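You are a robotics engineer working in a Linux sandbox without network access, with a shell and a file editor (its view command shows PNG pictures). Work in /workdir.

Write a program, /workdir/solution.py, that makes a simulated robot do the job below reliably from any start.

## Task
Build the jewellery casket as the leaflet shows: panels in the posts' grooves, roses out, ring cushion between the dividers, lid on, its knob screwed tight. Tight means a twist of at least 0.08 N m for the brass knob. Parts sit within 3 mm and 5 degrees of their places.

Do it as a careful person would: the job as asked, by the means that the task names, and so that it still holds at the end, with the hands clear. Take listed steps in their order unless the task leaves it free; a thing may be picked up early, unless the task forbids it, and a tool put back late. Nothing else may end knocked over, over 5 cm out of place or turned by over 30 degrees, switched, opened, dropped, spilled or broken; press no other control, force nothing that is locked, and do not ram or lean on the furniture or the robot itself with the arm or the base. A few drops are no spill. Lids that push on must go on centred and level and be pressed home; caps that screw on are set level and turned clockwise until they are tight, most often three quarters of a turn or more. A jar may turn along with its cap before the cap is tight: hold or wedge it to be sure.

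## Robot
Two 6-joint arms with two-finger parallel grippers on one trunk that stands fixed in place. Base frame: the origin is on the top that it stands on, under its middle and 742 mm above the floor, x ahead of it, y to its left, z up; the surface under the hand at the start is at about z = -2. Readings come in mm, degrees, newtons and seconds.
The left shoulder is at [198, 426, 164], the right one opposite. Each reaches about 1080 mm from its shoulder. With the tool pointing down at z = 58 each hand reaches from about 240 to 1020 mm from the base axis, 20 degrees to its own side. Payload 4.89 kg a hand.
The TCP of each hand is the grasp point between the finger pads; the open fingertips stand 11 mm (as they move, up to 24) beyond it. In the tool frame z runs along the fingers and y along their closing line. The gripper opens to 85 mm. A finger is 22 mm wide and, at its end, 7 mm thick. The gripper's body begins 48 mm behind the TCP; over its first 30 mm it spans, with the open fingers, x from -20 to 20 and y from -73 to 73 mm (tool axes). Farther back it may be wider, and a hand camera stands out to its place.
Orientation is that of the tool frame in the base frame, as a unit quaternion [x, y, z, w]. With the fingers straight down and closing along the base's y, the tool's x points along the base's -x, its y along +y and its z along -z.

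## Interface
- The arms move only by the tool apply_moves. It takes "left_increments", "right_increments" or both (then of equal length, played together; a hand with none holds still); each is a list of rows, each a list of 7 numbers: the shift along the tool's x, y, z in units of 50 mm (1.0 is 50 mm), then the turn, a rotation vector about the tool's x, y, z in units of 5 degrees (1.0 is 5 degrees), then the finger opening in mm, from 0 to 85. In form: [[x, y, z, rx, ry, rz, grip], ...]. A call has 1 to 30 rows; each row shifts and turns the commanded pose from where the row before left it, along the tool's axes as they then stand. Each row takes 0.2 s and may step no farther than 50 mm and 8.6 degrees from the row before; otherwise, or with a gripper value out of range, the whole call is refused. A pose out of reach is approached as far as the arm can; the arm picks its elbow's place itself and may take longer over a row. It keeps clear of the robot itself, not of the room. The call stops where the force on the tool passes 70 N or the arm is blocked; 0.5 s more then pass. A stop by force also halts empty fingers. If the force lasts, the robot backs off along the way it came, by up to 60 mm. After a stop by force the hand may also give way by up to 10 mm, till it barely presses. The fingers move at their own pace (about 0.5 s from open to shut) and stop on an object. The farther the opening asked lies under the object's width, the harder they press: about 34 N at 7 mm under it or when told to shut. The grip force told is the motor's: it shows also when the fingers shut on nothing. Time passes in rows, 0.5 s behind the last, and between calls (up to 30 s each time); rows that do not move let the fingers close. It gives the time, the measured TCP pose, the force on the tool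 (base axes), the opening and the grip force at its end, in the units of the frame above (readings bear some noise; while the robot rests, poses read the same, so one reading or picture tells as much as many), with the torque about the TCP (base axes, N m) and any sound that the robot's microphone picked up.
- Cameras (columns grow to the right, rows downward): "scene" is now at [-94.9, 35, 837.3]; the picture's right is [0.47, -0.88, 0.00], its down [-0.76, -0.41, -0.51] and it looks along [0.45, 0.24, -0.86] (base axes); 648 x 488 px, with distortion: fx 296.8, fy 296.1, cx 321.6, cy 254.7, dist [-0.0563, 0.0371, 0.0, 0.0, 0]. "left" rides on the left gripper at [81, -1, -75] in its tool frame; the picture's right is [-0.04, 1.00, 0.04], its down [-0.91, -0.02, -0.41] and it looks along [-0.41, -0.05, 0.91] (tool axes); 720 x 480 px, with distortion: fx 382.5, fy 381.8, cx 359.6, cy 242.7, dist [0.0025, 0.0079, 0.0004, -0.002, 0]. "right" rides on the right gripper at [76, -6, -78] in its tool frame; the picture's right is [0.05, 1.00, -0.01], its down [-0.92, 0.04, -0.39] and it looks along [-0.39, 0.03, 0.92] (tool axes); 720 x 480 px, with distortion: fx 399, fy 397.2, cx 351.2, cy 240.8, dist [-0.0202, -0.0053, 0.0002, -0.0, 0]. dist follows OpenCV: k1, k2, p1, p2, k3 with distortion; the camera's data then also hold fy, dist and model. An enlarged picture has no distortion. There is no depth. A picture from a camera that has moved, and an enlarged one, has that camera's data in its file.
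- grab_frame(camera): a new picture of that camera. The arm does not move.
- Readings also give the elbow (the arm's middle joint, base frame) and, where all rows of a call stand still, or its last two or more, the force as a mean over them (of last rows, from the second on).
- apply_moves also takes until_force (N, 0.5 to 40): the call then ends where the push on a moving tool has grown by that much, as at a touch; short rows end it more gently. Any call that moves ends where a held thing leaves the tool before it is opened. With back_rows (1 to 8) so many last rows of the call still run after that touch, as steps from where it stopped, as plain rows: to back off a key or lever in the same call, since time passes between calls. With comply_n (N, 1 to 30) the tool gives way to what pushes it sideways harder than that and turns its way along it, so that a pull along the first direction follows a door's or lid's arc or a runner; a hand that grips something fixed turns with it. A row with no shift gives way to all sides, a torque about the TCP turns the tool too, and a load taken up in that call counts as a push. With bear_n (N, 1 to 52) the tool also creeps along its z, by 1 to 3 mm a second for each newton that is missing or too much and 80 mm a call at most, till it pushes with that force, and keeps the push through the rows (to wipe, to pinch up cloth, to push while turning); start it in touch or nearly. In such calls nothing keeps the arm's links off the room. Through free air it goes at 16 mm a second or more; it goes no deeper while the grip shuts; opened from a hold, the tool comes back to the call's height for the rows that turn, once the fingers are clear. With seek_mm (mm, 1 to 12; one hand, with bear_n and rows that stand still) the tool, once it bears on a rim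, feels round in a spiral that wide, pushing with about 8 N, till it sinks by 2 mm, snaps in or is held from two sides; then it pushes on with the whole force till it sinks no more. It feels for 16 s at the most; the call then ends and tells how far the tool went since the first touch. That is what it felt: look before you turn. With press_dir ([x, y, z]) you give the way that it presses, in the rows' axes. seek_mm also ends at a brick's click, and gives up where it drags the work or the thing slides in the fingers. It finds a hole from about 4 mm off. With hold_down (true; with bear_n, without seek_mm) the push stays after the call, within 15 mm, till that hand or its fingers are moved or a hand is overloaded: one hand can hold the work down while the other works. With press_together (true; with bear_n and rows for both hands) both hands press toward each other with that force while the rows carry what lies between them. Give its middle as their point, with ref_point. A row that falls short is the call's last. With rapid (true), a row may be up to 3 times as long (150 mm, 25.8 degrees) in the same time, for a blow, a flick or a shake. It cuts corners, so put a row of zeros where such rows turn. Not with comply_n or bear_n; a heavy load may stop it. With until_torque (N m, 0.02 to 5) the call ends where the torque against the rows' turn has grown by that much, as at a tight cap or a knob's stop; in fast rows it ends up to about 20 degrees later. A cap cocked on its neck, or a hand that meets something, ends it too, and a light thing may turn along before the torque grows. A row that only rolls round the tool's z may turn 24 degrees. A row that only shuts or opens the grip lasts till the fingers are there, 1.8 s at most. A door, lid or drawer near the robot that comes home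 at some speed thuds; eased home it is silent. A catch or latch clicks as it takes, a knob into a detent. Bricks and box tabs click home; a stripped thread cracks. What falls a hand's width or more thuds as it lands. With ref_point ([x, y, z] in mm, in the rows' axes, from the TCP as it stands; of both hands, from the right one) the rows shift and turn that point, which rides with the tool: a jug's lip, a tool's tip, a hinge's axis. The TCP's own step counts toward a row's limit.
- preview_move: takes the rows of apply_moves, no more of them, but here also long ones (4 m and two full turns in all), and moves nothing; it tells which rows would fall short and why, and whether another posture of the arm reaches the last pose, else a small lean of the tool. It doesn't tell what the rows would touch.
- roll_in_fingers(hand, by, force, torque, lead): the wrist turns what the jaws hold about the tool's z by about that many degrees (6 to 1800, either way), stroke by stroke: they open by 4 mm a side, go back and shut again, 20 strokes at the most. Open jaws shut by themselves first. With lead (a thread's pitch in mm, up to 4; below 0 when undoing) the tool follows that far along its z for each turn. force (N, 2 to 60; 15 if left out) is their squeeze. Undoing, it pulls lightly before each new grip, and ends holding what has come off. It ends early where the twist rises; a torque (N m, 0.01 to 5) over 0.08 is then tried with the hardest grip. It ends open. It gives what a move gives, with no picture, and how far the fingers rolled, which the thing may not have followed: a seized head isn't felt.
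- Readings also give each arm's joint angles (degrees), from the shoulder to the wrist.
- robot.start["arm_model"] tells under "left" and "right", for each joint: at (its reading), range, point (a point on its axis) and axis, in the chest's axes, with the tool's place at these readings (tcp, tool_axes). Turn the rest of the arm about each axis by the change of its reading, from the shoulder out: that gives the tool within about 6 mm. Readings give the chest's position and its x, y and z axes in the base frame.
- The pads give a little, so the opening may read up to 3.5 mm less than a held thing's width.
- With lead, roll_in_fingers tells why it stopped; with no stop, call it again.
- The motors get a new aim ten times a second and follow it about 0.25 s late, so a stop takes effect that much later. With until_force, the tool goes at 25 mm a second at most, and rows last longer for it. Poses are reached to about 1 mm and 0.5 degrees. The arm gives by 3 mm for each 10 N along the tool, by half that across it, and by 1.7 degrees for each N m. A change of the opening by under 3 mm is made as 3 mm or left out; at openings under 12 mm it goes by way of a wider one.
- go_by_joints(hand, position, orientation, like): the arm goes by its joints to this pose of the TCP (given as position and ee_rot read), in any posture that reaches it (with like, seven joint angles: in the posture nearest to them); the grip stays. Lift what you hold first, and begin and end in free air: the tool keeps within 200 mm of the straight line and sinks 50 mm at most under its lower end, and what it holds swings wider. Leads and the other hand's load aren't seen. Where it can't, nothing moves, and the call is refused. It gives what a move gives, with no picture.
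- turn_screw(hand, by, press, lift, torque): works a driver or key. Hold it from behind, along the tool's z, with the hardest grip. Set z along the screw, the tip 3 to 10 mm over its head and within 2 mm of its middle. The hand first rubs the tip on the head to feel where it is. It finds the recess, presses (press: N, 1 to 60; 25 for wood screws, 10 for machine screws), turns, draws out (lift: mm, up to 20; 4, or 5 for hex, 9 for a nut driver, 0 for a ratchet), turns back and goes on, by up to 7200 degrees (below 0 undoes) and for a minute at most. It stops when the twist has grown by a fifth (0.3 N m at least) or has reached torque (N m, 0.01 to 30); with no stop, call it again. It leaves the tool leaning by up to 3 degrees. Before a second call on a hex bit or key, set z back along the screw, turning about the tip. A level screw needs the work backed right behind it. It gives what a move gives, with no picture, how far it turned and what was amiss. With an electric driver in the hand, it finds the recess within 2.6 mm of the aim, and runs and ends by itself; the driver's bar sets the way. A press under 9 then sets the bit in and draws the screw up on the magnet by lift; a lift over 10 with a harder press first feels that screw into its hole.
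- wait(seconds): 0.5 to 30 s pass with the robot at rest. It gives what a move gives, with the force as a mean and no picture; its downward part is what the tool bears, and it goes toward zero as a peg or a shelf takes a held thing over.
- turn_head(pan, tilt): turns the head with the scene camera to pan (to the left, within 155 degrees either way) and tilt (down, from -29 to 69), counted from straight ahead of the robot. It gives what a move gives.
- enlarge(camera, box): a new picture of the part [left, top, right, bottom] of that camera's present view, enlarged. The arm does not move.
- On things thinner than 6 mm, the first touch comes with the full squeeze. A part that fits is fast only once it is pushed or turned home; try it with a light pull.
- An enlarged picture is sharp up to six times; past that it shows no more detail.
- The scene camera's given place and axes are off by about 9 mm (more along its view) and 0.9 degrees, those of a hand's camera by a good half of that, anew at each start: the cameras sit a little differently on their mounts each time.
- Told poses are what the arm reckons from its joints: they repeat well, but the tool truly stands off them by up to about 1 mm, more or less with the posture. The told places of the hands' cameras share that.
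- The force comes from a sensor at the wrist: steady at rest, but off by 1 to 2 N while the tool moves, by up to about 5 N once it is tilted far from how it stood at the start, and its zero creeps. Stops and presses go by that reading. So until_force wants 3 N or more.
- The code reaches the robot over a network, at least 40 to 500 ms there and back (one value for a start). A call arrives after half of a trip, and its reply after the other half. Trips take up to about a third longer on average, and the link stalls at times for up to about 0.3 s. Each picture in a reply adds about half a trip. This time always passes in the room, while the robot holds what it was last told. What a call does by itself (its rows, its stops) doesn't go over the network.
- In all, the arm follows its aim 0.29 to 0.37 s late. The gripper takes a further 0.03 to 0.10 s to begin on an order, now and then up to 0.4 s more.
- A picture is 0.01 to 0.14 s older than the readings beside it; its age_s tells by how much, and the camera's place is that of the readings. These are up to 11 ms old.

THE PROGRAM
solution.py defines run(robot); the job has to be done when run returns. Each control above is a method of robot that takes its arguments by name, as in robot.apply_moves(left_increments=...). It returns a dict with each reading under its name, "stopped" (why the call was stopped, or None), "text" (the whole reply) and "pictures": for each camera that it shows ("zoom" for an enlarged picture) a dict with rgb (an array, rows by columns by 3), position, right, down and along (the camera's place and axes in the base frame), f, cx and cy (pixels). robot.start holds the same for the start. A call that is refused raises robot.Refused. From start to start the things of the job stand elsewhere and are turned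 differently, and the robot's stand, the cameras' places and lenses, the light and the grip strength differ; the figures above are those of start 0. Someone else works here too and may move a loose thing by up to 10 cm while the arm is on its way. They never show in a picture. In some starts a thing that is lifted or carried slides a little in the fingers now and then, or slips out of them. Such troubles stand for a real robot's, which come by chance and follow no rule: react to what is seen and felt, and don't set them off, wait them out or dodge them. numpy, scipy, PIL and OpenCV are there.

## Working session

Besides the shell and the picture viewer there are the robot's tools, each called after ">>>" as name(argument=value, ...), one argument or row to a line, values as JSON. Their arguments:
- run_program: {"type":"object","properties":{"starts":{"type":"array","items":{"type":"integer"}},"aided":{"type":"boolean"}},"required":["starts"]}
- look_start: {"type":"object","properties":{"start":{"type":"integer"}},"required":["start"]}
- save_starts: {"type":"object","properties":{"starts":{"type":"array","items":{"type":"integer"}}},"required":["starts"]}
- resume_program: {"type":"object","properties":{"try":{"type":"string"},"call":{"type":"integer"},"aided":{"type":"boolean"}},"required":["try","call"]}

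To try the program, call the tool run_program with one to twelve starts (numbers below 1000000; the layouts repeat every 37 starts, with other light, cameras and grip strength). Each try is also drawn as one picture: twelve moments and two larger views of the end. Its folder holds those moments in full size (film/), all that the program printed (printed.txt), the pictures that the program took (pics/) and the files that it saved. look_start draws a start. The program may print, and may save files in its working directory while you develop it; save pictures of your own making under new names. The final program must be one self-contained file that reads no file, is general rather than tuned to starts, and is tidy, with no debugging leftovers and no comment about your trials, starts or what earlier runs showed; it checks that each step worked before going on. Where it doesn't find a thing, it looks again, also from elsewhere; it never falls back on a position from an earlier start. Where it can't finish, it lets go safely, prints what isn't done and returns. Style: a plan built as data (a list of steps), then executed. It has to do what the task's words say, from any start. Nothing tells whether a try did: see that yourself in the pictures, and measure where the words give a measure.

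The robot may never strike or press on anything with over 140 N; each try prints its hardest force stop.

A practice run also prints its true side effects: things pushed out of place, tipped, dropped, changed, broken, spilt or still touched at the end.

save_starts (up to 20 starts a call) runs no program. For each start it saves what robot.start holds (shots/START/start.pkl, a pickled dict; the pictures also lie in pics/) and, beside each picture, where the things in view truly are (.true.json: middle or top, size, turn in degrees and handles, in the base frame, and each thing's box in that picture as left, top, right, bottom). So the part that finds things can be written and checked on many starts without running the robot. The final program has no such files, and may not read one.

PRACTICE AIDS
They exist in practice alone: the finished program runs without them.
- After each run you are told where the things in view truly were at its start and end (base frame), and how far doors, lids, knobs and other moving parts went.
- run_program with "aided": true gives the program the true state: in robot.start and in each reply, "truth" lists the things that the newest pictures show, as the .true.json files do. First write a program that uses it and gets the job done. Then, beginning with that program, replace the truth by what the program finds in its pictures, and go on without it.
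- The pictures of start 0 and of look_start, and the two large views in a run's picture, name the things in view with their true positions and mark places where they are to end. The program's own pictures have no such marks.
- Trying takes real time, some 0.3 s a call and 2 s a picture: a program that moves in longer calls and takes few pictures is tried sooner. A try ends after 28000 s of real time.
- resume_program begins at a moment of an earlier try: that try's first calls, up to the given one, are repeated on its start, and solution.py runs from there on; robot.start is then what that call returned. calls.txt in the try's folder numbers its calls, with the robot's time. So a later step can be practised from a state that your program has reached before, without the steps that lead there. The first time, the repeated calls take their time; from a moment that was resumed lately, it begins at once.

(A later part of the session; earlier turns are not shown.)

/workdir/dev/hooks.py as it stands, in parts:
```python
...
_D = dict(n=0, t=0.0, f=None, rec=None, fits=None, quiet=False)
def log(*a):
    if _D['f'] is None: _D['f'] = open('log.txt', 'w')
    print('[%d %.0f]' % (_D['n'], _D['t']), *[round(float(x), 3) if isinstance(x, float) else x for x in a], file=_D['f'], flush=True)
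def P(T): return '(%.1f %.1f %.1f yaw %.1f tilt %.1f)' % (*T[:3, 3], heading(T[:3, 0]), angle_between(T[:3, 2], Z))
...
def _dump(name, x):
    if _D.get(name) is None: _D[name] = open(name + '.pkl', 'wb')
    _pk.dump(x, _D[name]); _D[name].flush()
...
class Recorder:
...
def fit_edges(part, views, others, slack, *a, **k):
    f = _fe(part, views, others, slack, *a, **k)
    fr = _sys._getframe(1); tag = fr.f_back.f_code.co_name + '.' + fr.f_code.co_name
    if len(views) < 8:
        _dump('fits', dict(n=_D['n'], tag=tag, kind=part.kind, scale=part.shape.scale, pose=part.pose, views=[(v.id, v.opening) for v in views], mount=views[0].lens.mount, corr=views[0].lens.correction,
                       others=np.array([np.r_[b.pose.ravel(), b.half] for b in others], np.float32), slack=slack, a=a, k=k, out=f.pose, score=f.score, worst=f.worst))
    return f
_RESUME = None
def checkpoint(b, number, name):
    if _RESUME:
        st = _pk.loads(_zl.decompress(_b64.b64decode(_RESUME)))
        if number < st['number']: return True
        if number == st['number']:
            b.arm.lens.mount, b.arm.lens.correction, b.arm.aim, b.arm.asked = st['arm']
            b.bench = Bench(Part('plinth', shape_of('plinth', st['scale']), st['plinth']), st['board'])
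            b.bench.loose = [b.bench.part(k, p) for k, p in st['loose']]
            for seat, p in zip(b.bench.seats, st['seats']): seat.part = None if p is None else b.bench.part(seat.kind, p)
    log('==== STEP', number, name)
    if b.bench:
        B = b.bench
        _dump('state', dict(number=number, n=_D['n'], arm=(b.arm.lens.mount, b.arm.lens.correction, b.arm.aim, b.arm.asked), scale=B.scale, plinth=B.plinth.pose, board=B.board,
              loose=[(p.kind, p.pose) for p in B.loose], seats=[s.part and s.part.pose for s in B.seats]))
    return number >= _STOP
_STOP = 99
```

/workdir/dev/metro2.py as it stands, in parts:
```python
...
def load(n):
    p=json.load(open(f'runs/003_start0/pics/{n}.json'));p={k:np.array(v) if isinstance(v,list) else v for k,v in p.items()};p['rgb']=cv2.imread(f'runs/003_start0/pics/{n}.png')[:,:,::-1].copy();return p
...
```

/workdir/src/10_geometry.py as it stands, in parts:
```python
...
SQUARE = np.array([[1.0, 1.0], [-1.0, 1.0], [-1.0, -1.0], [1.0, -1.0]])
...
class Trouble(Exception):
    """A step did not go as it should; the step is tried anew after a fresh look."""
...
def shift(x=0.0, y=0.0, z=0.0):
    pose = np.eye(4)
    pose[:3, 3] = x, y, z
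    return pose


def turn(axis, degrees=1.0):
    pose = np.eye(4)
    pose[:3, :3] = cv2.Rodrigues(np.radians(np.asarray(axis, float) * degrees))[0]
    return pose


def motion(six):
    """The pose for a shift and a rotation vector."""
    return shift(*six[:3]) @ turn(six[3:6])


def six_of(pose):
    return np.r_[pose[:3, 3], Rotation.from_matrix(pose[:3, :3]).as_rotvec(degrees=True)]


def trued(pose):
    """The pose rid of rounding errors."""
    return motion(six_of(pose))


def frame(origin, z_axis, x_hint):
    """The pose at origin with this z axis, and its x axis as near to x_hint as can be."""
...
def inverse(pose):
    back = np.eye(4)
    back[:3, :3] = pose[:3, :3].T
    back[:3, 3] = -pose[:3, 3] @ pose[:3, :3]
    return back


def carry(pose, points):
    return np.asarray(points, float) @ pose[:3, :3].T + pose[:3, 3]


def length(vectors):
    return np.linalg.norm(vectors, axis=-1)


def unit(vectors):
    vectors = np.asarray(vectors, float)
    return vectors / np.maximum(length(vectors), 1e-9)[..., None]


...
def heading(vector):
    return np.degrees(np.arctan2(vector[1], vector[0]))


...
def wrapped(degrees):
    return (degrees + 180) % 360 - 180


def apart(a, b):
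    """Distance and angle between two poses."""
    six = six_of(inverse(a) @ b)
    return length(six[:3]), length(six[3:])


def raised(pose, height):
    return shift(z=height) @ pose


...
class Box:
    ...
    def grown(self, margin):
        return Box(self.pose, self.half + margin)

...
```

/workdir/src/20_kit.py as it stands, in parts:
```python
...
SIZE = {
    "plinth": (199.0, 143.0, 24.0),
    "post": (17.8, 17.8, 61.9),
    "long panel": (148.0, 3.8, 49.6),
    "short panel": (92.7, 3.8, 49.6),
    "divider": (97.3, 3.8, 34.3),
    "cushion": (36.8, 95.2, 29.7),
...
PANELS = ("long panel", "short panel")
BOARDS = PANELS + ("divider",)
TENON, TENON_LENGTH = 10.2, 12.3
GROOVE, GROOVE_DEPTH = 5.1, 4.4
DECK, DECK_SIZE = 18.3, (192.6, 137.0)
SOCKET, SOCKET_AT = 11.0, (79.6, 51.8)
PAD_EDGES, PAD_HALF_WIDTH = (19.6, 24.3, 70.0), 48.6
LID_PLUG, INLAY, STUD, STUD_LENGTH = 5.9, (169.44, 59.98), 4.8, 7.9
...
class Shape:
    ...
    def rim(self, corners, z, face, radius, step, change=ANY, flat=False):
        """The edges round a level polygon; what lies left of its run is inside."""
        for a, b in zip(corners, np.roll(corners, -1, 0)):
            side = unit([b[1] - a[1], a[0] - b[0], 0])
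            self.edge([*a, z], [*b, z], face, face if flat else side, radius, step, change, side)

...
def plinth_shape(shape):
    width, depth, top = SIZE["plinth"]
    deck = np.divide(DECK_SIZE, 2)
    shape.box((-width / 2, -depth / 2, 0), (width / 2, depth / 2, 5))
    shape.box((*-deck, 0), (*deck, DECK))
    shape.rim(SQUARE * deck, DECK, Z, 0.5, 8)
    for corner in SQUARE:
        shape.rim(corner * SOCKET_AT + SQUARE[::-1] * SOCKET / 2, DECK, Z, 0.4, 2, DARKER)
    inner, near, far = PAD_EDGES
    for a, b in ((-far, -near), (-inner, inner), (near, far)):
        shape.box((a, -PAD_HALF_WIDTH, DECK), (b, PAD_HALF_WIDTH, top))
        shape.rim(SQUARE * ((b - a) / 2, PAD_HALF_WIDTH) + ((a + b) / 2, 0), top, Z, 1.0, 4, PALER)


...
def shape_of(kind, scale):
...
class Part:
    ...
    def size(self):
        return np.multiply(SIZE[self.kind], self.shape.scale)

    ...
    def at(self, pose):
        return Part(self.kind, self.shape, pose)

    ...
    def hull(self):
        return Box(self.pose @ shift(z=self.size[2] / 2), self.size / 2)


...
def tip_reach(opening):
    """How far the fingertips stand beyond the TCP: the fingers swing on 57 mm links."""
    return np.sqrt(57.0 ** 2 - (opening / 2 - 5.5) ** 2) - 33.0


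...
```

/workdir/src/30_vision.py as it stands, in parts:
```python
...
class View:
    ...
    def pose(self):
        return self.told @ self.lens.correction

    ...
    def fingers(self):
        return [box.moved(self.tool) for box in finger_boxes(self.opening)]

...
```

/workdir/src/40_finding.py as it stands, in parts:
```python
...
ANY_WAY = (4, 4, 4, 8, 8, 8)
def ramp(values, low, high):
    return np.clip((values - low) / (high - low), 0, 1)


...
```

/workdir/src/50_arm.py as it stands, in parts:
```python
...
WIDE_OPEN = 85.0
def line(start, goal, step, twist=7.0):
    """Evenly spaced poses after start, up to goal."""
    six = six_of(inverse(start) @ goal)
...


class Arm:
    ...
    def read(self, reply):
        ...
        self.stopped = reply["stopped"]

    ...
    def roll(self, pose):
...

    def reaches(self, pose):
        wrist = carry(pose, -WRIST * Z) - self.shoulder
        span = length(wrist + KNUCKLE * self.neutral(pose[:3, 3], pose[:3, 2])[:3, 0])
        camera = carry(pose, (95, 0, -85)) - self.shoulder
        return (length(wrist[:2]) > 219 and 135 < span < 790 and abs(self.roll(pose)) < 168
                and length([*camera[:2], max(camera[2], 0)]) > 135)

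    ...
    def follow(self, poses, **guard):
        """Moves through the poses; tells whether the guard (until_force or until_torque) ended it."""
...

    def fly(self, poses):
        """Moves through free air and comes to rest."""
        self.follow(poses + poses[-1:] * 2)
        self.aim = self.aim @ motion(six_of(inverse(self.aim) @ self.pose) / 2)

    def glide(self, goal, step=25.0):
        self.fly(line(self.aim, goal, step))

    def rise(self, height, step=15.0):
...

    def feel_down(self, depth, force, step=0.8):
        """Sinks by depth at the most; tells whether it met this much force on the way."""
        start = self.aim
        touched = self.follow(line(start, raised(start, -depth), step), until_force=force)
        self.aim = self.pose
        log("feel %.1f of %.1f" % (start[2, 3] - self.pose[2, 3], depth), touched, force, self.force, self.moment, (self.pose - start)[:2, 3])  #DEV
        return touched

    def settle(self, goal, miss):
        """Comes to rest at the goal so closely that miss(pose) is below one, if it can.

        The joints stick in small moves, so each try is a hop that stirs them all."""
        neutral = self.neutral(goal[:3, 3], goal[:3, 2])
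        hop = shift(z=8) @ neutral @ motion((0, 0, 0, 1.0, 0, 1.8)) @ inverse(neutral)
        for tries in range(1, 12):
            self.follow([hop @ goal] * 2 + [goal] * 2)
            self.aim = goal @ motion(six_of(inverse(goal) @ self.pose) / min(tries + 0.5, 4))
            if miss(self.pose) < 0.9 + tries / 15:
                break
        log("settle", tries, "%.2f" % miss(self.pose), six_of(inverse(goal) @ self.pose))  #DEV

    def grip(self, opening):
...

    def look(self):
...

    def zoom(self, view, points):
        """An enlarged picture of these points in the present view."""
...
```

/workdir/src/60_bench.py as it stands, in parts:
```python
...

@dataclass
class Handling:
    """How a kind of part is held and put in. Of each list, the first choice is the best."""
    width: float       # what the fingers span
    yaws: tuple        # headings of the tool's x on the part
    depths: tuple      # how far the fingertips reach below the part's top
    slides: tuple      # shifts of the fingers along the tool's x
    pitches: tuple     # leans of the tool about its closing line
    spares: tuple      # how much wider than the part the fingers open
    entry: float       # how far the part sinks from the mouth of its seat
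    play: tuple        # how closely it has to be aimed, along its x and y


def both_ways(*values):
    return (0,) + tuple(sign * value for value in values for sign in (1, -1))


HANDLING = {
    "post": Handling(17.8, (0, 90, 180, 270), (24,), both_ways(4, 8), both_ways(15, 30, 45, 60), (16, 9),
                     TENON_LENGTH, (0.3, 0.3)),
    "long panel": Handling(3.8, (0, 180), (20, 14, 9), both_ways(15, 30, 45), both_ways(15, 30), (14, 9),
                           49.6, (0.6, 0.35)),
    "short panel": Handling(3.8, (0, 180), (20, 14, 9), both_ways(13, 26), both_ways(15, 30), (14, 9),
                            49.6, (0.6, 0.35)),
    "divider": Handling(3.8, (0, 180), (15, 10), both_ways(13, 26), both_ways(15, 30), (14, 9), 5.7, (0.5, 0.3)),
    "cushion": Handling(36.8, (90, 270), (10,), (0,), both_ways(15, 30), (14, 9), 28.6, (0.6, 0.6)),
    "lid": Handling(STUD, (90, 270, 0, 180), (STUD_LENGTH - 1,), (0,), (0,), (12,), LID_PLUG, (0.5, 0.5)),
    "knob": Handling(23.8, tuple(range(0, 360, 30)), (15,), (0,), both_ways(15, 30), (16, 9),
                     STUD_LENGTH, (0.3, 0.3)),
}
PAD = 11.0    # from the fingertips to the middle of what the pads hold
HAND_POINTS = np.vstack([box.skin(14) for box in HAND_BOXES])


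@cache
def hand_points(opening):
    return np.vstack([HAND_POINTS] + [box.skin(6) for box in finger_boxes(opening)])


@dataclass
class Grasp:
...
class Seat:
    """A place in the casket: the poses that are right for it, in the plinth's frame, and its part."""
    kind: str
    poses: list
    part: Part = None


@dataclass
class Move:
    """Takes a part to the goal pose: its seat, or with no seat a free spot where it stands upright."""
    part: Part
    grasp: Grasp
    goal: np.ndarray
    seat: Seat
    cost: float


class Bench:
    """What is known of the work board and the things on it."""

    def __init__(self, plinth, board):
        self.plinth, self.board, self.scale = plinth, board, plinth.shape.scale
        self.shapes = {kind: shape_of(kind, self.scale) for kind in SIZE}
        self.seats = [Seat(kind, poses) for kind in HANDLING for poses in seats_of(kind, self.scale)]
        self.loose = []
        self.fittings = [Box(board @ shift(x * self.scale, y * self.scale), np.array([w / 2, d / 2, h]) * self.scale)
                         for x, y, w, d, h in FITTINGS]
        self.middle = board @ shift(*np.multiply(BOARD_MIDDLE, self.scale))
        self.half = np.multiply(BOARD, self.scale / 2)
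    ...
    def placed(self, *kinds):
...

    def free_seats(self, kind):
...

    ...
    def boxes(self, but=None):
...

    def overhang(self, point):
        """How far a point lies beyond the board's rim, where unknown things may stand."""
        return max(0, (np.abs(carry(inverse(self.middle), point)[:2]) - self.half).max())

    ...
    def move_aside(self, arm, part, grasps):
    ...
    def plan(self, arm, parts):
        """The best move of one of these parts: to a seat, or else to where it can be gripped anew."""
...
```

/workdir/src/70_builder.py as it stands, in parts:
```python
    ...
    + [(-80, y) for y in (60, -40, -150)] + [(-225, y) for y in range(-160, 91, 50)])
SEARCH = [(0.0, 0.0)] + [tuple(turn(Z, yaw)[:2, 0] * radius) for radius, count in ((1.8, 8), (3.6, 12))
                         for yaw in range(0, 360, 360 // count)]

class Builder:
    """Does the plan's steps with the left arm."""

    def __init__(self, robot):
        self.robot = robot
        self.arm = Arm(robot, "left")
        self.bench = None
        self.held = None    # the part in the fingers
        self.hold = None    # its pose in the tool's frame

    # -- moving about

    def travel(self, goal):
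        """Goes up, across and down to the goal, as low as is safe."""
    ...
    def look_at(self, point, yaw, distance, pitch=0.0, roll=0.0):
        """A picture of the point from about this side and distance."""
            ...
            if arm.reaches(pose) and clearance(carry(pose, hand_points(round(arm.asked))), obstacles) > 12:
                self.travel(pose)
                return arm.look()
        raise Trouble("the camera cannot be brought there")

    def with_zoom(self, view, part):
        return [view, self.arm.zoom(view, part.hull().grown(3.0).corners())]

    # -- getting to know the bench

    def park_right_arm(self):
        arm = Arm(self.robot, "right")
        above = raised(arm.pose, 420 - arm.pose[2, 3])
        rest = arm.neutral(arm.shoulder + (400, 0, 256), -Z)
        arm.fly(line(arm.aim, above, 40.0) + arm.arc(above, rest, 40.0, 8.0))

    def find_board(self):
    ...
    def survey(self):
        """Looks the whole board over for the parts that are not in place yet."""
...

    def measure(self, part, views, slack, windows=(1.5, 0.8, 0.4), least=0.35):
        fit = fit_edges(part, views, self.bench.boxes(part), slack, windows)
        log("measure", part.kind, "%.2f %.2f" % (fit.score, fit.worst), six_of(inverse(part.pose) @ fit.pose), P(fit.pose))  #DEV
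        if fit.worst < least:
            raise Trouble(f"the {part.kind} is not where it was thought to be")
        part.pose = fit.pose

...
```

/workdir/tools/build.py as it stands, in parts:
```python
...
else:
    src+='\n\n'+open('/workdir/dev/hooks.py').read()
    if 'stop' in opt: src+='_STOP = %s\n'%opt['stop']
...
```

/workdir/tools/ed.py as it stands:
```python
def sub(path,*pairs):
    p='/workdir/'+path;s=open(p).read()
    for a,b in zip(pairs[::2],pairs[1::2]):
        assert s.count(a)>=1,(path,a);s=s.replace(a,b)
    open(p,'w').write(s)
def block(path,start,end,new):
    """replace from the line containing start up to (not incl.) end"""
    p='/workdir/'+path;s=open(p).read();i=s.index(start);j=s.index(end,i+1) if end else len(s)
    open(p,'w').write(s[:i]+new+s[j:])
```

View /workdir/view/a.png

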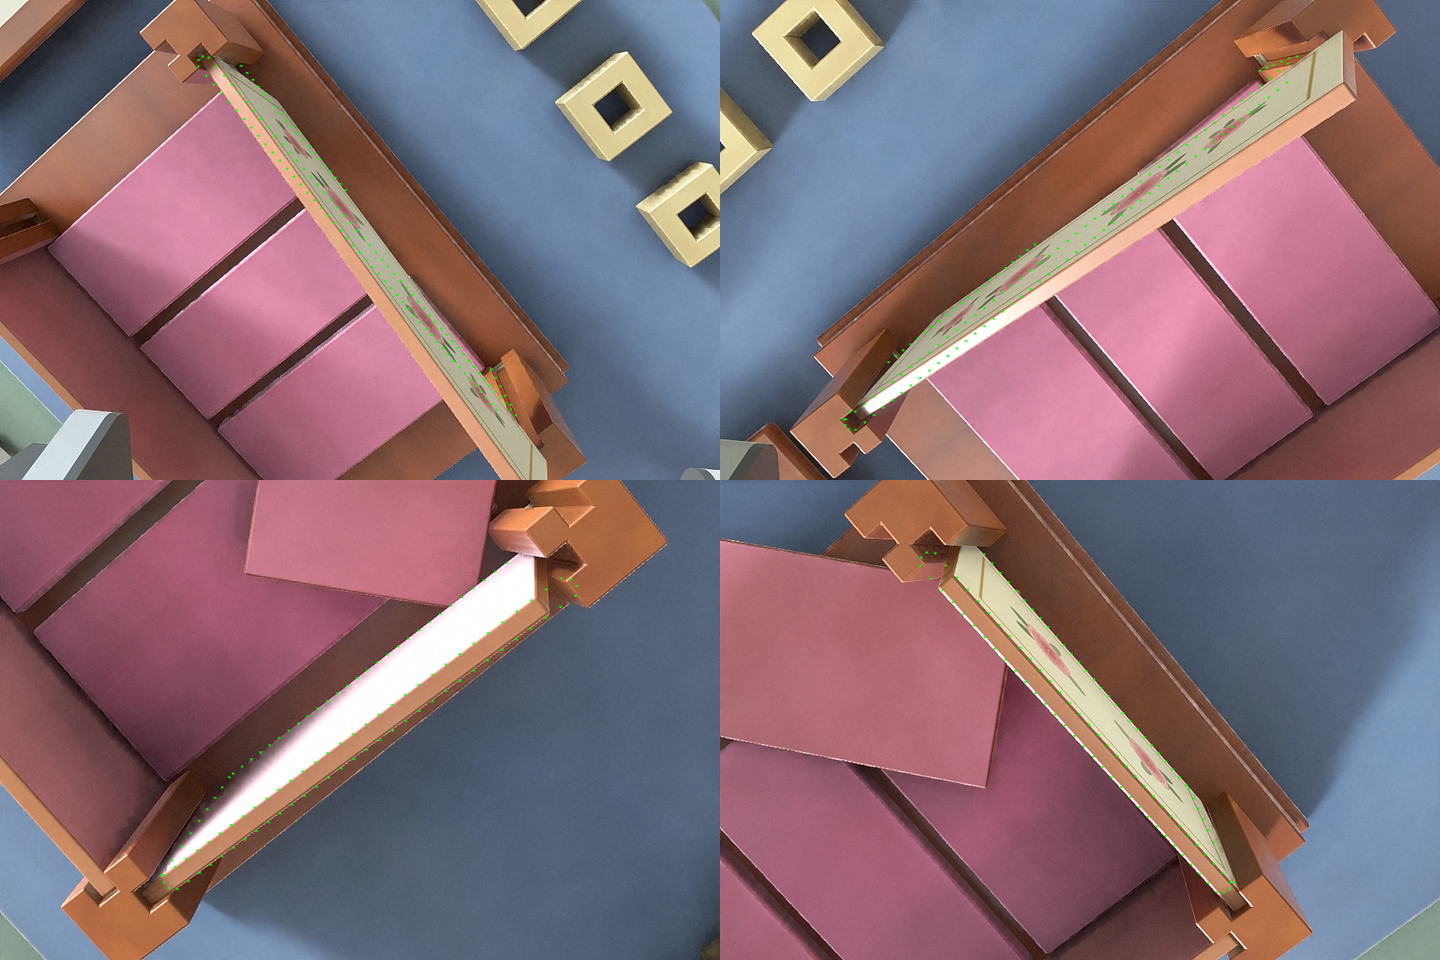

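```bash
cd /workdir && cp -r src src_v1 && cat > /tmp/e.py <<'EOF'
import sys;sys.path.insert(0,'/workdir/tools')
from ed import *
sub('src/20_kit.py','(199.0, 143.0, 24.0)','(199.0, 143.0, 24.6)','(17.8, 17.8, 61.9)','(17.8, 17.8, 62.6)','(148.0, 3.8, 49.6)','(148.0, 3.87, 49.5)','(92.7, 3.8, 49.6)','(92.6, 3.87, 49.5)',
 '(97.3, 3.8, 34.3)','(96.9, 3.87, 33.7)','= 10.2, 12.3','= 10.0, 13.0','= 5.1, 4.4','= 4.9, 4.4','(79.6, 51.8)','(79.47, 51.63)','(19.6, 24.3, 70.0), 48.6','(19.66, 24.07, 69.76), 48.3',
 '    shape.rim(SQUARE * deck, DECK, Z, 0.5, 8)\n','')
sub('src/50_arm.py','> 219 and','> 230 and')
block('src/50_arm.py','    def fly(','    def glide(','''    def check_arrival(self, goal):
        distance, angle = apart(self.pose, goal)
        if distance > 4 or angle > 2:
            raise Trouble("the hand fell short of its aim")

    def fly(self, poses):
        """Moves through free air and comes to rest."""
        self.follow(poses + poses[-1:] * 2)
        self.check_arrival(poses[-1])
        self.aim = self.aim @ motion(six_of(inverse(self.aim) @ self.pose) / 2)

''')
block('src/50_arm.py','    def feel_down(','    def settle(','''    def feel(self, goal, force, step):
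        """Moves toward the goal; tells whether this much force stopped it on the way."""
        self.aim = self.pose
        start = self.pose  #DEV
        touched = self.follow(line(self.aim, goal, step, step / 2), until_force=force)
        self.aim = self.pose
        log("feel %.1f of %.1f" % (start[2, 3] - self.pose[2, 3], start[2, 3] - goal[2, 3]), touched, force, self.force, self.moment @ self.pose[:3, :3], six_of(inverse(goal) @ self.pose)[[0, 1, 4, 5]])  #DEV
        if not touched:
            self.check_arrival(goal)
        return touched

''')
block('src/60_bench.py','@dataclass\nclass Handling','PAD = 11','''@dataclass
class Handling:
    """How a kind of part is held. Of each list, the first choice is the best."""
    width: float       # what the fingers span
    yaws: tuple        # headings of the tool's x on the part
    depths: tuple      # how far the fingertips reach below the part's top
    slides: tuple      # shifts of the fingers along the tool's x
    pitches: tuple     # leans of the tool about its closing line
    spares: tuple      # how much wider than the part the fingers open


@dataclass
class Joint:
    """How a kind of part goes into its seat."""
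    guides: tuple      # the kinds of part that set its place along its x and along its y
    play: tuple        # how far off it may be along these and still go in
    entry: float       # how far it sinks from the seat's mouth
    above: float       # the height over the seat from which it comes down
    touch: float       # the force that tells that it has missed the mouth
    lead: float = 0    # how much lower one end is held, so that it goes in first


def both_ways(*values):
    return (0,) + tuple(sign * value for value in values for sign in (1, -1))


HANDLING = {
    "post": Handling(17.8, (0, 90, 180, 270), (24,), both_ways(4, 8), both_ways(8, 15, 30, 45, 60), (16, 9)),
    "long panel": Handling(3.9, (0, 180), (28, 20, 14, 9), both_ways(15, 30, 45), both_ways(15, 30), (14, 9)),
    "short panel": Handling(3.9, (0, 180), (28, 20, 14, 9), both_ways(13, 26), both_ways(15, 30), (14, 9)),
    "divider": Handling(3.9, (0, 180), (18, 14, 10), both_ways(13, 26), both_ways(15, 30), (14, 9)),
    "cushion": Handling(36.8, (90, 270), (10,), (0,), both_ways(8, 15, 30), (14, 9)),
    "lid": Handling(STUD, (90, 270, 0, 180), (STUD_LENGTH - 1,), (0,), (0,), (12,)),
    "knob": Handling(23.8, tuple(range(0, 360, 30)), (15,), (0,), both_ways(15, 30), (16, 9)),
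}
JOINTS = {
    "post": Joint(("plinth", "plinth"), (0.5, 0.5), TENON_LENGTH, 35, 3.5),
    "long panel": Joint(("post", "post"), (0.9, 0.5), 49.6, 72, 2.0, 5.0),
    "short panel": Joint(("post", "post"), (0.8, 0.5), 49.6, 72, 2.5, 5.0),
    "divider": Joint(("long panel", "plinth"), (1.2, 0.35), 6.3, 65, 2.5, 3.0),
    "cushion": Joint(("divider", "long panel"), (1.2, 1.5), 27.4, 60, 3.0),
    "lid": Joint(("short panel", "long panel"), (0.8, 0.8), LID_PLUG, 30, 2.5),
    "knob": Joint(("lid", "lid"), (0.5, 0.5), STUD_LENGTH, 30, 3.0),
}
''')
sub('src/60_bench.py','''    part: Part = None

''','''    part: Part = None


class Mouth:
    """Where an opening may lie, sideways of where it was seen, as the pecks at it have shown."""
    GRID = np.stack(np.meshgrid(*[np.linspace(-3, 3, 61)] * 2), -1)

    def __init__(self, play):
        self.play = play
        self.belief = (1 + length(self.GRID) ** 2 / 0.6) ** -2.5

    def admits(self, offset):
        return ramp(self.play - np.abs(self.GRID - offset), -0.15, 0.15).prod(-1)

    def learn(self, offset, entered):
        chance = 0.01 + 0.9 * self.admits(offset)
        self.belief *= chance if entered else 1 - chance
        self.belief /= self.belief.sum()

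    def best(self):
        odds = cv2.filter2D(self.belief, -1, self.admits(0), borderType=cv2.BORDER_CONSTANT)
        return self.GRID[np.unravel_index(odds.argmax(), odds.shape)]

''','''    def overhang(self, point):''','''    def place_in(self, seat, pose):
        """Of the poses that are right for the seat, the one that is nearest to this pose."""
        return min(self.plinth.pose @ seat.poses, key=lambda right: apart(right, pose)[1])

    def guide(self, kind, point):
        """The nearest part of this kind in the casket, and the pose that is right for it."""
        if kind == "plinth":
            return self.plinth, self.plinth.pose
        seats = [seat for seat in self.seats if seat.kind == kind]
        seat = min(seats, key=lambda seat: length(seat.part.middle - point))
        return seat.part, self.place_in(seat, seat.part.pose)

    def contacts(self, move):
        """The corners of the part's foot at the seat's mouth, each with an axis and its guide there."""
        joint = JOINTS[move.part.kind]
        corners = np.c_[SQUARE * move.part.size[:2] / 2, np.full(4, joint.entry * self.scale)]
        return [(corner, axis, *self.guide(kind, carry(move.goal, corner)))
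                for axis, kind in zip((X, Y), joint.guides) for corner in corners]

    def fitting_pose(self, move):
        """The pose in the seat that lies midway between the guides as they stand."""
        goal, rows, offsets = self.place_in(move.seat, move.goal), [], []
        for corner, axis, guide, right in self.contacts(move):
            offsets.append((carry(inverse(goal) @ guide.pose @ inverse(right) @ goal, corner) - corner) @ axis)
            rows.append([*axis[:2], np.radians(np.cross(corner, axis)[2])])
        x, y, yaw = np.linalg.lstsq(rows, offsets, rcond=None)[0]
        log("fitting", x, y, yaw, np.array(offsets))  #DEV
        return goal @ shift(x, y) @ turn(Z, yaw)

    def move_casket(self, pose):
        change = pose @ inverse(self.plinth.pose)
        for part in [self.plinth] + self.placed():
            part.pose = trued(change @ part.pose)

    def overhang(self, point):''')
block('src/70_builder.py','SEARCH = [','class Builder','''PECKS = 14
LEVEL = (2, 2, 0.05, 0.02, 0.02, 0.5)    # slack of the plinth
SEATED = (2, 2, 0.05, 0.1, 0.1, 3)       # slack of a part in its seat


''')
block('src/70_builder.py','    def measure(',None,'''    def measure(self, part, views, slack, windows=(2.5, 1.2, 0.6, 0.3), least=0.35):
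        """The part's pose by these views."""
        fit = fit_edges(part, views, self.bench.boxes(part), slack, windows)
        log("measure", part.kind, "%.2f %.2f" % (fit.score, fit.worst), six_of(inverse(part.pose) @ fit.pose), P(fit.pose))  #DEV
        if fit.worst < least:
            raise Trouble(f"the {part.kind} is not where it was thought to be")
        return fit.pose

    # -- taking and leaving

    def pick(self, move):
        arm, part, grasp = self.arm, move.part, move.grasp
        arm.asked = 60.0
        tool = part.pose @ grasp.pose
        yaw = heading(tool[:3, 0]) + (90 if arm.roll(tool) > 0 else -90)
        views = [self.close_up(self.look_at(part.middle, yaw, 200), part)]
        self.travel(raised(tool, 60))
        views.append(self.close_up(arm.look(), part))
        standing = part.tilt < 1.5 and abs(part.pose[2, 3] - self.bench.board[2, 3]) < 2
        if standing:
            part.pose = frame([*part.pose[:2, 3], self.bench.board[2, 3]], Z, part.pose[:3, 0])
        part.pose = self.measure(part, views, (4, 4, 0.1, 0.1, 0.1, 8) if standing else ANY_WAY)
        tool = part.pose @ grasp.pose
        arm.asked = grasp.opening
        arm.glide(raised(tool, 40), 10.0)
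        arm.settle(raised(tool, 32), lambda pose: length((pose - tool)[:2, 3]) / 0.7)
        if arm.feel(tool, 4.0, 2.5) and arm.pose[2, 3] > tool[2, 3] + 1.5:
            raise Trouble(f"the fingers met something above the {part.kind}")
        arm.grip(grasp.width - 9)
        log("gripped", arm.opening, arm.force, six_of(inverse(tool) @ arm.pose))  #DEV
        if not grasp.width - 5.0 < arm.opening < grasp.width + 1.5 or arm.opening < 2:
            raise Trouble(f"the fingers did not close on the {part.kind}")
        squared = six_of(inverse(arm.pose) @ tool) * (1, 0, 1, 0, 1, 0)
        self.held, self.hold, self.grasp = part, motion(squared) @ inverse(grasp.pose), grasp
        arm.rise(16, 4.0)
        log("lifted", arm.opening, arm.force)  #DEV
        self.check_hold()

    def check_hold(self):
        """Measures how the part lies in the fingers."""
        part, view = self.held, self.arm.look()
        part.pose = trued(view.tool @ self.hold)
        slack = (1.5, 0.3, 0.05, 0.03, 0.05, 0.03) if part.kind in BOARDS else (1, 1, 0.2, 0.4, 0.4, 0.5)
        views = [view if part.kind == "lid" else self.close_up(view, part)]
        loose = fit_edges(part, views, (), ANY_WAY, (4, 2, 1, 0.5, 0.3))  #DEV
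        part.pose = self.measure(part, views, slack, (1.5, 0.8, 0.4, 0.3), 0.2)
        self.hold = trued(inverse(view.tool) @ part.pose)
        log("hold", six_of(self.hold @ self.grasp.pose), "loose %.2f" % loose.score, six_of(inverse(view.tool) @ loose.pose @ self.grasp.pose))  #DEV

    def set_down(self, goal):
        arm = self.arm
        self.travel(raised(goal @ inverse(self.hold), 25))
        self.check_hold()
        tool = goal @ inverse(self.hold)
        if not arm.feel(raised(tool, 6), 4.0, 2.5) and not arm.feel(raised(tool, -8), 5.0, 0.8):
            raise Trouble(f"nothing bears the {self.held.kind}")
        self.held.pose = goal
        self.let_go()

    def let_go(self):
        arm = self.arm
        arm.grip(max(arm.opening + 9, 13))
        log("opened", arm.opening, arm.force)  #DEV
        self.held = None
        arm.rise(45, 8.0)

    # -- putting in

    def sight_seat(self, move):
        """Measures the seat's guides with the hand turned as it will be with the part."""
        arm, bench, part = self.arm, self.bench, move.part
        guides = list(dict.fromkeys(guide for _, _, guide, _ in bench.contacts(move)))
        views = {guide: [] for guide in guides}
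        tool = raised(move.goal @ move.grasp.pose, 110 if part.kind == "lid" else JOINTS[part.kind].above)
        arm.asked = WIDE_OPEN
        for back in (0, 70):
            self.travel(shift(*-back * unit(tool[:2, 0])) @ tool)
            view = arm.look()
            for guide in guides:
                if guide is bench.plinth:
                    views[guide] += [view, self.close_up(view, part.at(move.goal))]
                else:
                    views[guide].append(self.close_up(view, guide) if guide.kind == "post" else view)
        if bench.plinth in guides:
            bench.move_casket(self.measure(bench.plinth, views.pop(bench.plinth), LEVEL, (1.5, 0.8, 0.4), 0.25))
        for guide, some in views.items():
            guide.pose = self.measure(guide, some, SEATED, (1.5, 0.8, 0.4, 0.3), 0.25)
        move.goal = bench.fitting_pose(move)

    def aim_part(self, pose):
        """Brings the held part to rest closely over the spot of this pose."""
        part = self.held
        corners = np.c_[SQUARE * part.size[:2] / 2, np.zeros(4)]
        tolerance = np.maximum(0.55 * np.array(JOINTS[part.kind].play), 0.25)

        def miss(tool):
            return np.abs((carry(inverse(pose) @ tool @ self.hold, corners) - corners)[:, :2] / tolerance).max()

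        self.arm.settle(pose @ inverse(self.hold), miss)

    def enter(self, goal):
        """Pecks at the seat's mouth till the part's foot is in; gives the goal as it was felt."""
        arm, part = self.arm, self.held
        joint, span = JOINTS[part.kind], part.size[0]
        entry = joint.entry * self.bench.scale
        ends = {"long panel": (1, -1), "short panel": (1, -1), "divider": (1,)}.get(part.kind, (0,))
        mouths = [Mouth(joint.play) for _ in ends]
        for _ in range(PECKS):
            first, last = mouths[0].best(), mouths[-1].best()
            felt = goal @ shift(*(first + last) / 2) @ turn(Z, np.degrees((first - last)[1] / span))
            tipped = raised(felt, entry) @ turn(Y, np.degrees(joint.lead / span))
            self.aim_part(raised(tipped, joint.lead / 2 + 2.5))
            unloaded = arm.force[2]
            deep = raised(tipped, ends[-1] * joint.lead / 2 - 3.2) @ inverse(self.hold)
            stopped = arm.feel(deep, joint.touch, 0.4)
            if not stopped and arm.force[2] - unloaded > 1.8 and joint.lead:
                raise Trouble(f"the {part.kind} has turned in the fingers")
            feet = carry(inverse(raised(goal, entry)) @ arm.pose @ self.hold, np.outer(ends, X) * span / 2)
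            log("PECK", first, last, stopped, *feet)  #DEV
            for mouth, foot in zip(mouths, feet):
                entered = foot[2] < -2.0 or not stopped or part.kind == "knob"
                mouth.learn(foot[:2], entered)
                if not entered:
                    break
            else:
                return felt
            arm.feel(raised(tipped, joint.lead / 2 + 2.5) @ inverse(self.hold), 10.0, 2.5)
        raise Trouble(f"the {part.kind} does not find its seat")

    def sink(self, pose, step):
        """Lowers the held part to this pose, past slight catches."""
        for force in (3.0, 3.5, 4.5, 6.0):
            if not self.arm.feel(pose @ inverse(self.hold), force, step):
                return
        raise Trouble(f"the {self.held.kind} jams on its way down")

    def insert(self, move):
        arm, part = self.arm, move.part
        joint = JOINTS[part.kind]
        entry = joint.entry * self.bench.scale
        self.travel(raised(move.goal @ inverse(self.hold), joint.above))
        self.check_hold()
        if joint.above > entry + 30:
            self.aim_part(raised(move.goal, joint.above - 12))
            self.sink(raised(move.goal, entry + 8), 1.5)
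        goal = part.pose = self.enter(move.goal)
        if part.kind == "knob":
            return
        if part.kind == "cushion":
            return self.sink(raised(goal, 9.5), 1.2)
        if part.kind in PANELS:
            self.sink(raised(goal, entry - 14), 1.0)
        if entry > 10:
            self.sink(raised(goal, 4), 2.0)
        for force in (5.0, 7.0, 9.0):
            arm.feel(raised(goal, -4) @ inverse(self.hold), force, 0.8)
            left = (arm.pose @ self.hold - goal)[2, 3]
            log("home? left %.2f" % left, arm.opening)  #DEV
            if left < 1.0:
                return
        raise Trouble(f"the {part.kind} does not go home")

    def press_home(self, part, force):
        """Presses on the middle of the part with the shut fingers."""
        arm = self.arm
        arm.grip(0)
        tool = frame(part.top + Z * tip_reach(0), -Z, arm.pose[:3, 0])
        arm.glide(raised(tool, 16), 10.0)
        arm.feel(raised(tool, -3), force, 1.0)
        log("pressed, left %.2f" % (arm.pose - tool)[2, 3])  #DEV
        arm.rise(45, 8.0)

    def screw(self):
        arm = self.arm
        for _ in range(3):
            reply = self.robot.roll_in_fingers(hand="left", by=900, torque=0.12, lead=1.0)
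            arm.read(reply)
            arm.aim = arm.pose
            log("ROLL", reply["text"])  #DEV
            if reply["stopped"]:
                break

    def inspect(self, move):
        """Measures the part where it has been left, and books it as in place if it is."""
        bench, part = self.bench, move.part
        self.arm.asked = WIDE_OPEN
        front = heading(-bench.board[:3, 1])
        yaws = sorted((front + 45, front - 45), key=lambda yaw: abs(wrapped(yaw - heading(self.arm.pose[:3, 0]))))
        views = [self.close_up(self.look_at(part.middle, yaw, 215, 10), part) for yaw in yaws]
        part.pose = self.measure(part, views, ANY_WAY, least=0.3)
        right = bench.place_in(move.seat, part.pose)
        log("INSPECT", part.kind, six_of(inverse(right) @ part.pose))  #DEV
        angle = part.tilt if part.kind == "knob" else apart(right, part.pose)[1]
        if length(part.at(right).middle - part.middle) > 2.6 or angle > 4:
            raise Trouble(f"the {part.kind} does not sit right")
        move.seat.part = part
        bench.loose.remove(part)

    def install(self, kind):
        """Fills all the seats of this kind."""
        bench = self.bench
        while bench.free_seats(kind):
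            checkpoint(self, kind)  #DEV
            parts = [part for part in bench.loose if part.kind == kind]
            if not parts:
                raise Trouble(f"no {kind} is to be seen")
            move = bench.plan(self.arm, parts)
            log("MOVE", kind, P(move.part.pose), "pitch", move.grasp.pitch, "cost %.1f" % move.cost, P(move.goal), bool(move.seat))  #DEV
            if not move.seat:
                self.pick(move)
                self.set_down(move.goal)
                continue
            self.sight_seat(move)
            self.pick(move)
            self.insert(move)
            if kind == "knob":
                self.screw()
            self.let_go()
            if kind == "cushion":
                self.press_home(move.part, 4.0)
            self.inspect(move)

    def free_hand(self):
        """Puts down what the hand still holds, and lifts the hand clear."""
        arm, bench = self.arm, self.bench
        if self.held:
            arm.grip(arm.asked)
        if self.held and arm.opening > max(self.grasp.width - 5, 2):
            arm.rise(JOINTS[self.held.kind].above, 5.0)
            if move := bench.move_aside(arm, self.held, [self.grasp]):
                return self.set_down(move.goal)
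        self.let_go()

    def withdraw(self):
        self.arm.rise(120, 25.0)


PLAN = [
    ("park the right arm", Builder.park_right_arm),
    ("find the work board", Builder.find_board),
    ("calibrate the hand camera", Builder.calibrate_camera),
    ("find the parts", Builder.survey),
    ("stand the posts in the plinth", Builder.install, "post"),
    ("slide the long panels into the grooves, roses out", Builder.install, "long panel"),
    ("slide the short panels into the grooves, roses out", Builder.install, "short panel"),
    ("stand the dividers in the lining", Builder.install, "divider"),
    ("lay the ring cushion between the dividers", Builder.install, "cushion"),
    ("put the lid on", Builder.install, "lid"),
    ("screw the knob tight", Builder.install, "knob"),
    ("take the hand clear", Builder.withdraw),
]


def run(robot):
    robot = Recorder(robot)  #DEV
    builder = Builder(robot)
    for number, (name, action, *arguments) in enumerate(PLAN):
        if skipped(builder, number, name): continue  #DEV
        for attempt in range(3):
            try:
                if attempt:
                    builder.free_hand()
                    builder.survey()
                action(builder, *arguments)
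                break
            except (Trouble, robot.Refused) as trouble:
                log("TROUBLE", trouble)  #DEV
                print(f"{name}: {trouble}")
        else:
            print("Not done:", "; ".join(step[0] for step in PLAN[number:]))
            return
    print("The casket is built.")
''')
block('src/70_builder.py','    def with_zoom(','    # -- getting to know','''    def close_up(self, view, part):
        return self.arm.zoom(view, part.hull().grown(3.0).corners())

''')
sub('src/70_builder.py','''        self.hold = None    # its pose in the tool's frame
''','''        self.hold = None    # its pose in the tool's frame
        self.grasp = None   # how it was taken
''')
block('dev/hooks.py','_RESUME = None',None,'''_RESUME = None
class _Stop(BaseException): pass
def skipped(b, number, name):
    if _RESUME and number < 4:
        st = _pk.loads(_zl.decompress(_b64.b64decode(_RESUME)))
        b.arm.lens.mount, b.arm.lens.correction, b.arm.aim, b.arm.asked = st['arm']
        b.bench = Bench(Part('plinth', shape_of('plinth', st['scale']), st['plinth']), st['board'])
        b.bench.loose = [b.bench.part(k, p) for k, p in st['loose']]
        for seat, p in zip(b.bench.seats, st['seats']): seat.part = None if p is None else b.bench.part(seat.kind, p)
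        return True
    log('==== PLAN', number, name)
def checkpoint(b, kind):
    B = b.bench; number = _D['step'] = _D.get('step', 0) + 1
    log('==== STEP', number, kind)
    _dump('state', dict(number=number, n=_D['n'], arm=(b.arm.lens.mount, b.arm.lens.correction, b.arm.aim, b.arm.asked), scale=B.scale, plinth=B.plinth.pose, board=B.board,
          loose=[(p.kind, p.pose) for p in B.loose], seats=[s.part and s.part.pose for s in B.seats]))
    if number >= _STOP: raise _Stop
_run = run
def run(robot):
    if 'left' not in robot.start.get('pictures', {}) or 'arm_model' not in robot.start:
        robot.start.setdefault('pictures', {}).update(robot.grab_frame(camera='left')['pictures'])
        robot.start.setdefault('arm_model', {'left': {'point': [[60, 420, 0]]}})
    try: _run(robot)
    except _Stop: pass
_STOP = 30
''')
EOF
python /tmp/e.py && python tools/build.py && python - <<'EOF'
import pickle
s=pickle.load(open('/workdir/shots/0/start.pkl','rb'))
print(s['arm_model']['left']['point'][0],s['chest position'])
EOF
cd dev && timeout 100 python t_plan.py
```

```text
1694 lines
[60.0, 420.0, 0.0] [-0.1, -0.0, 164.0]
0 93 -92.7 po:0.7 po:1.5 po:1.8 po:2.8p-8 lo:1.3 lo:2.1 sh:1.4 sh:2.6 di:1.2 di:1.3 cu:3.2p8 li:1.1 kn:1.1 14s
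2 73 -72.6 po:0.7 po:1.2 po:1.5 po:3.4p-8 lo:1.3 lo:2.1 sh:1.4 sh:2.3 di:1.2 di:1.3 cu:3.8p8 li:1.1 kn:1.3 12s
3 73 -73.5 po:0.7 po:1.2 po:1.6 po:2.2p8 lo:1.2 lo:1.3 sh:1.6 sh:4.8 di:1.1 di:1.3 cu:3.5p15 li:1.1 kn:1.2 14s
4 75 -75.3 po:1.7 po:2.5p15 po:3.2p-8 po:4.3p-15 lo:1.3 lo:3.8 sh:1.4 sh:1.6 di:1.1 di:1.2 cu:1.4 li:1.0 kn:1.1 10s
5 75 -75.4 po:0.6 po:0.7 po:1.3 po:1.6 lo:3.4 lo:2.0 sh:3.8 sh:1.9 di:1.2 di:1.3 cu:2.0p8 li:1.3 kn:22.2p15ASIDE kn:1.1 16s
7 35 -34.5 po:0.7 po:2.1 po:2.2 lo:2.8 lo:4.3 sh:1.3 sh:1.9 di:1.2 di:1.8 cu:1.7 li:1.1 kn:1.1 12s
8 73 -73.5 po:0.7 po:1.4 po:2.4p-8 po:3.4p-8 lo:1.3 lo:3.3 sh:1.4 sh:4.7 di:1.7 di:2.4 cu:2.2 li:1.0 kn:1.1 16s
```

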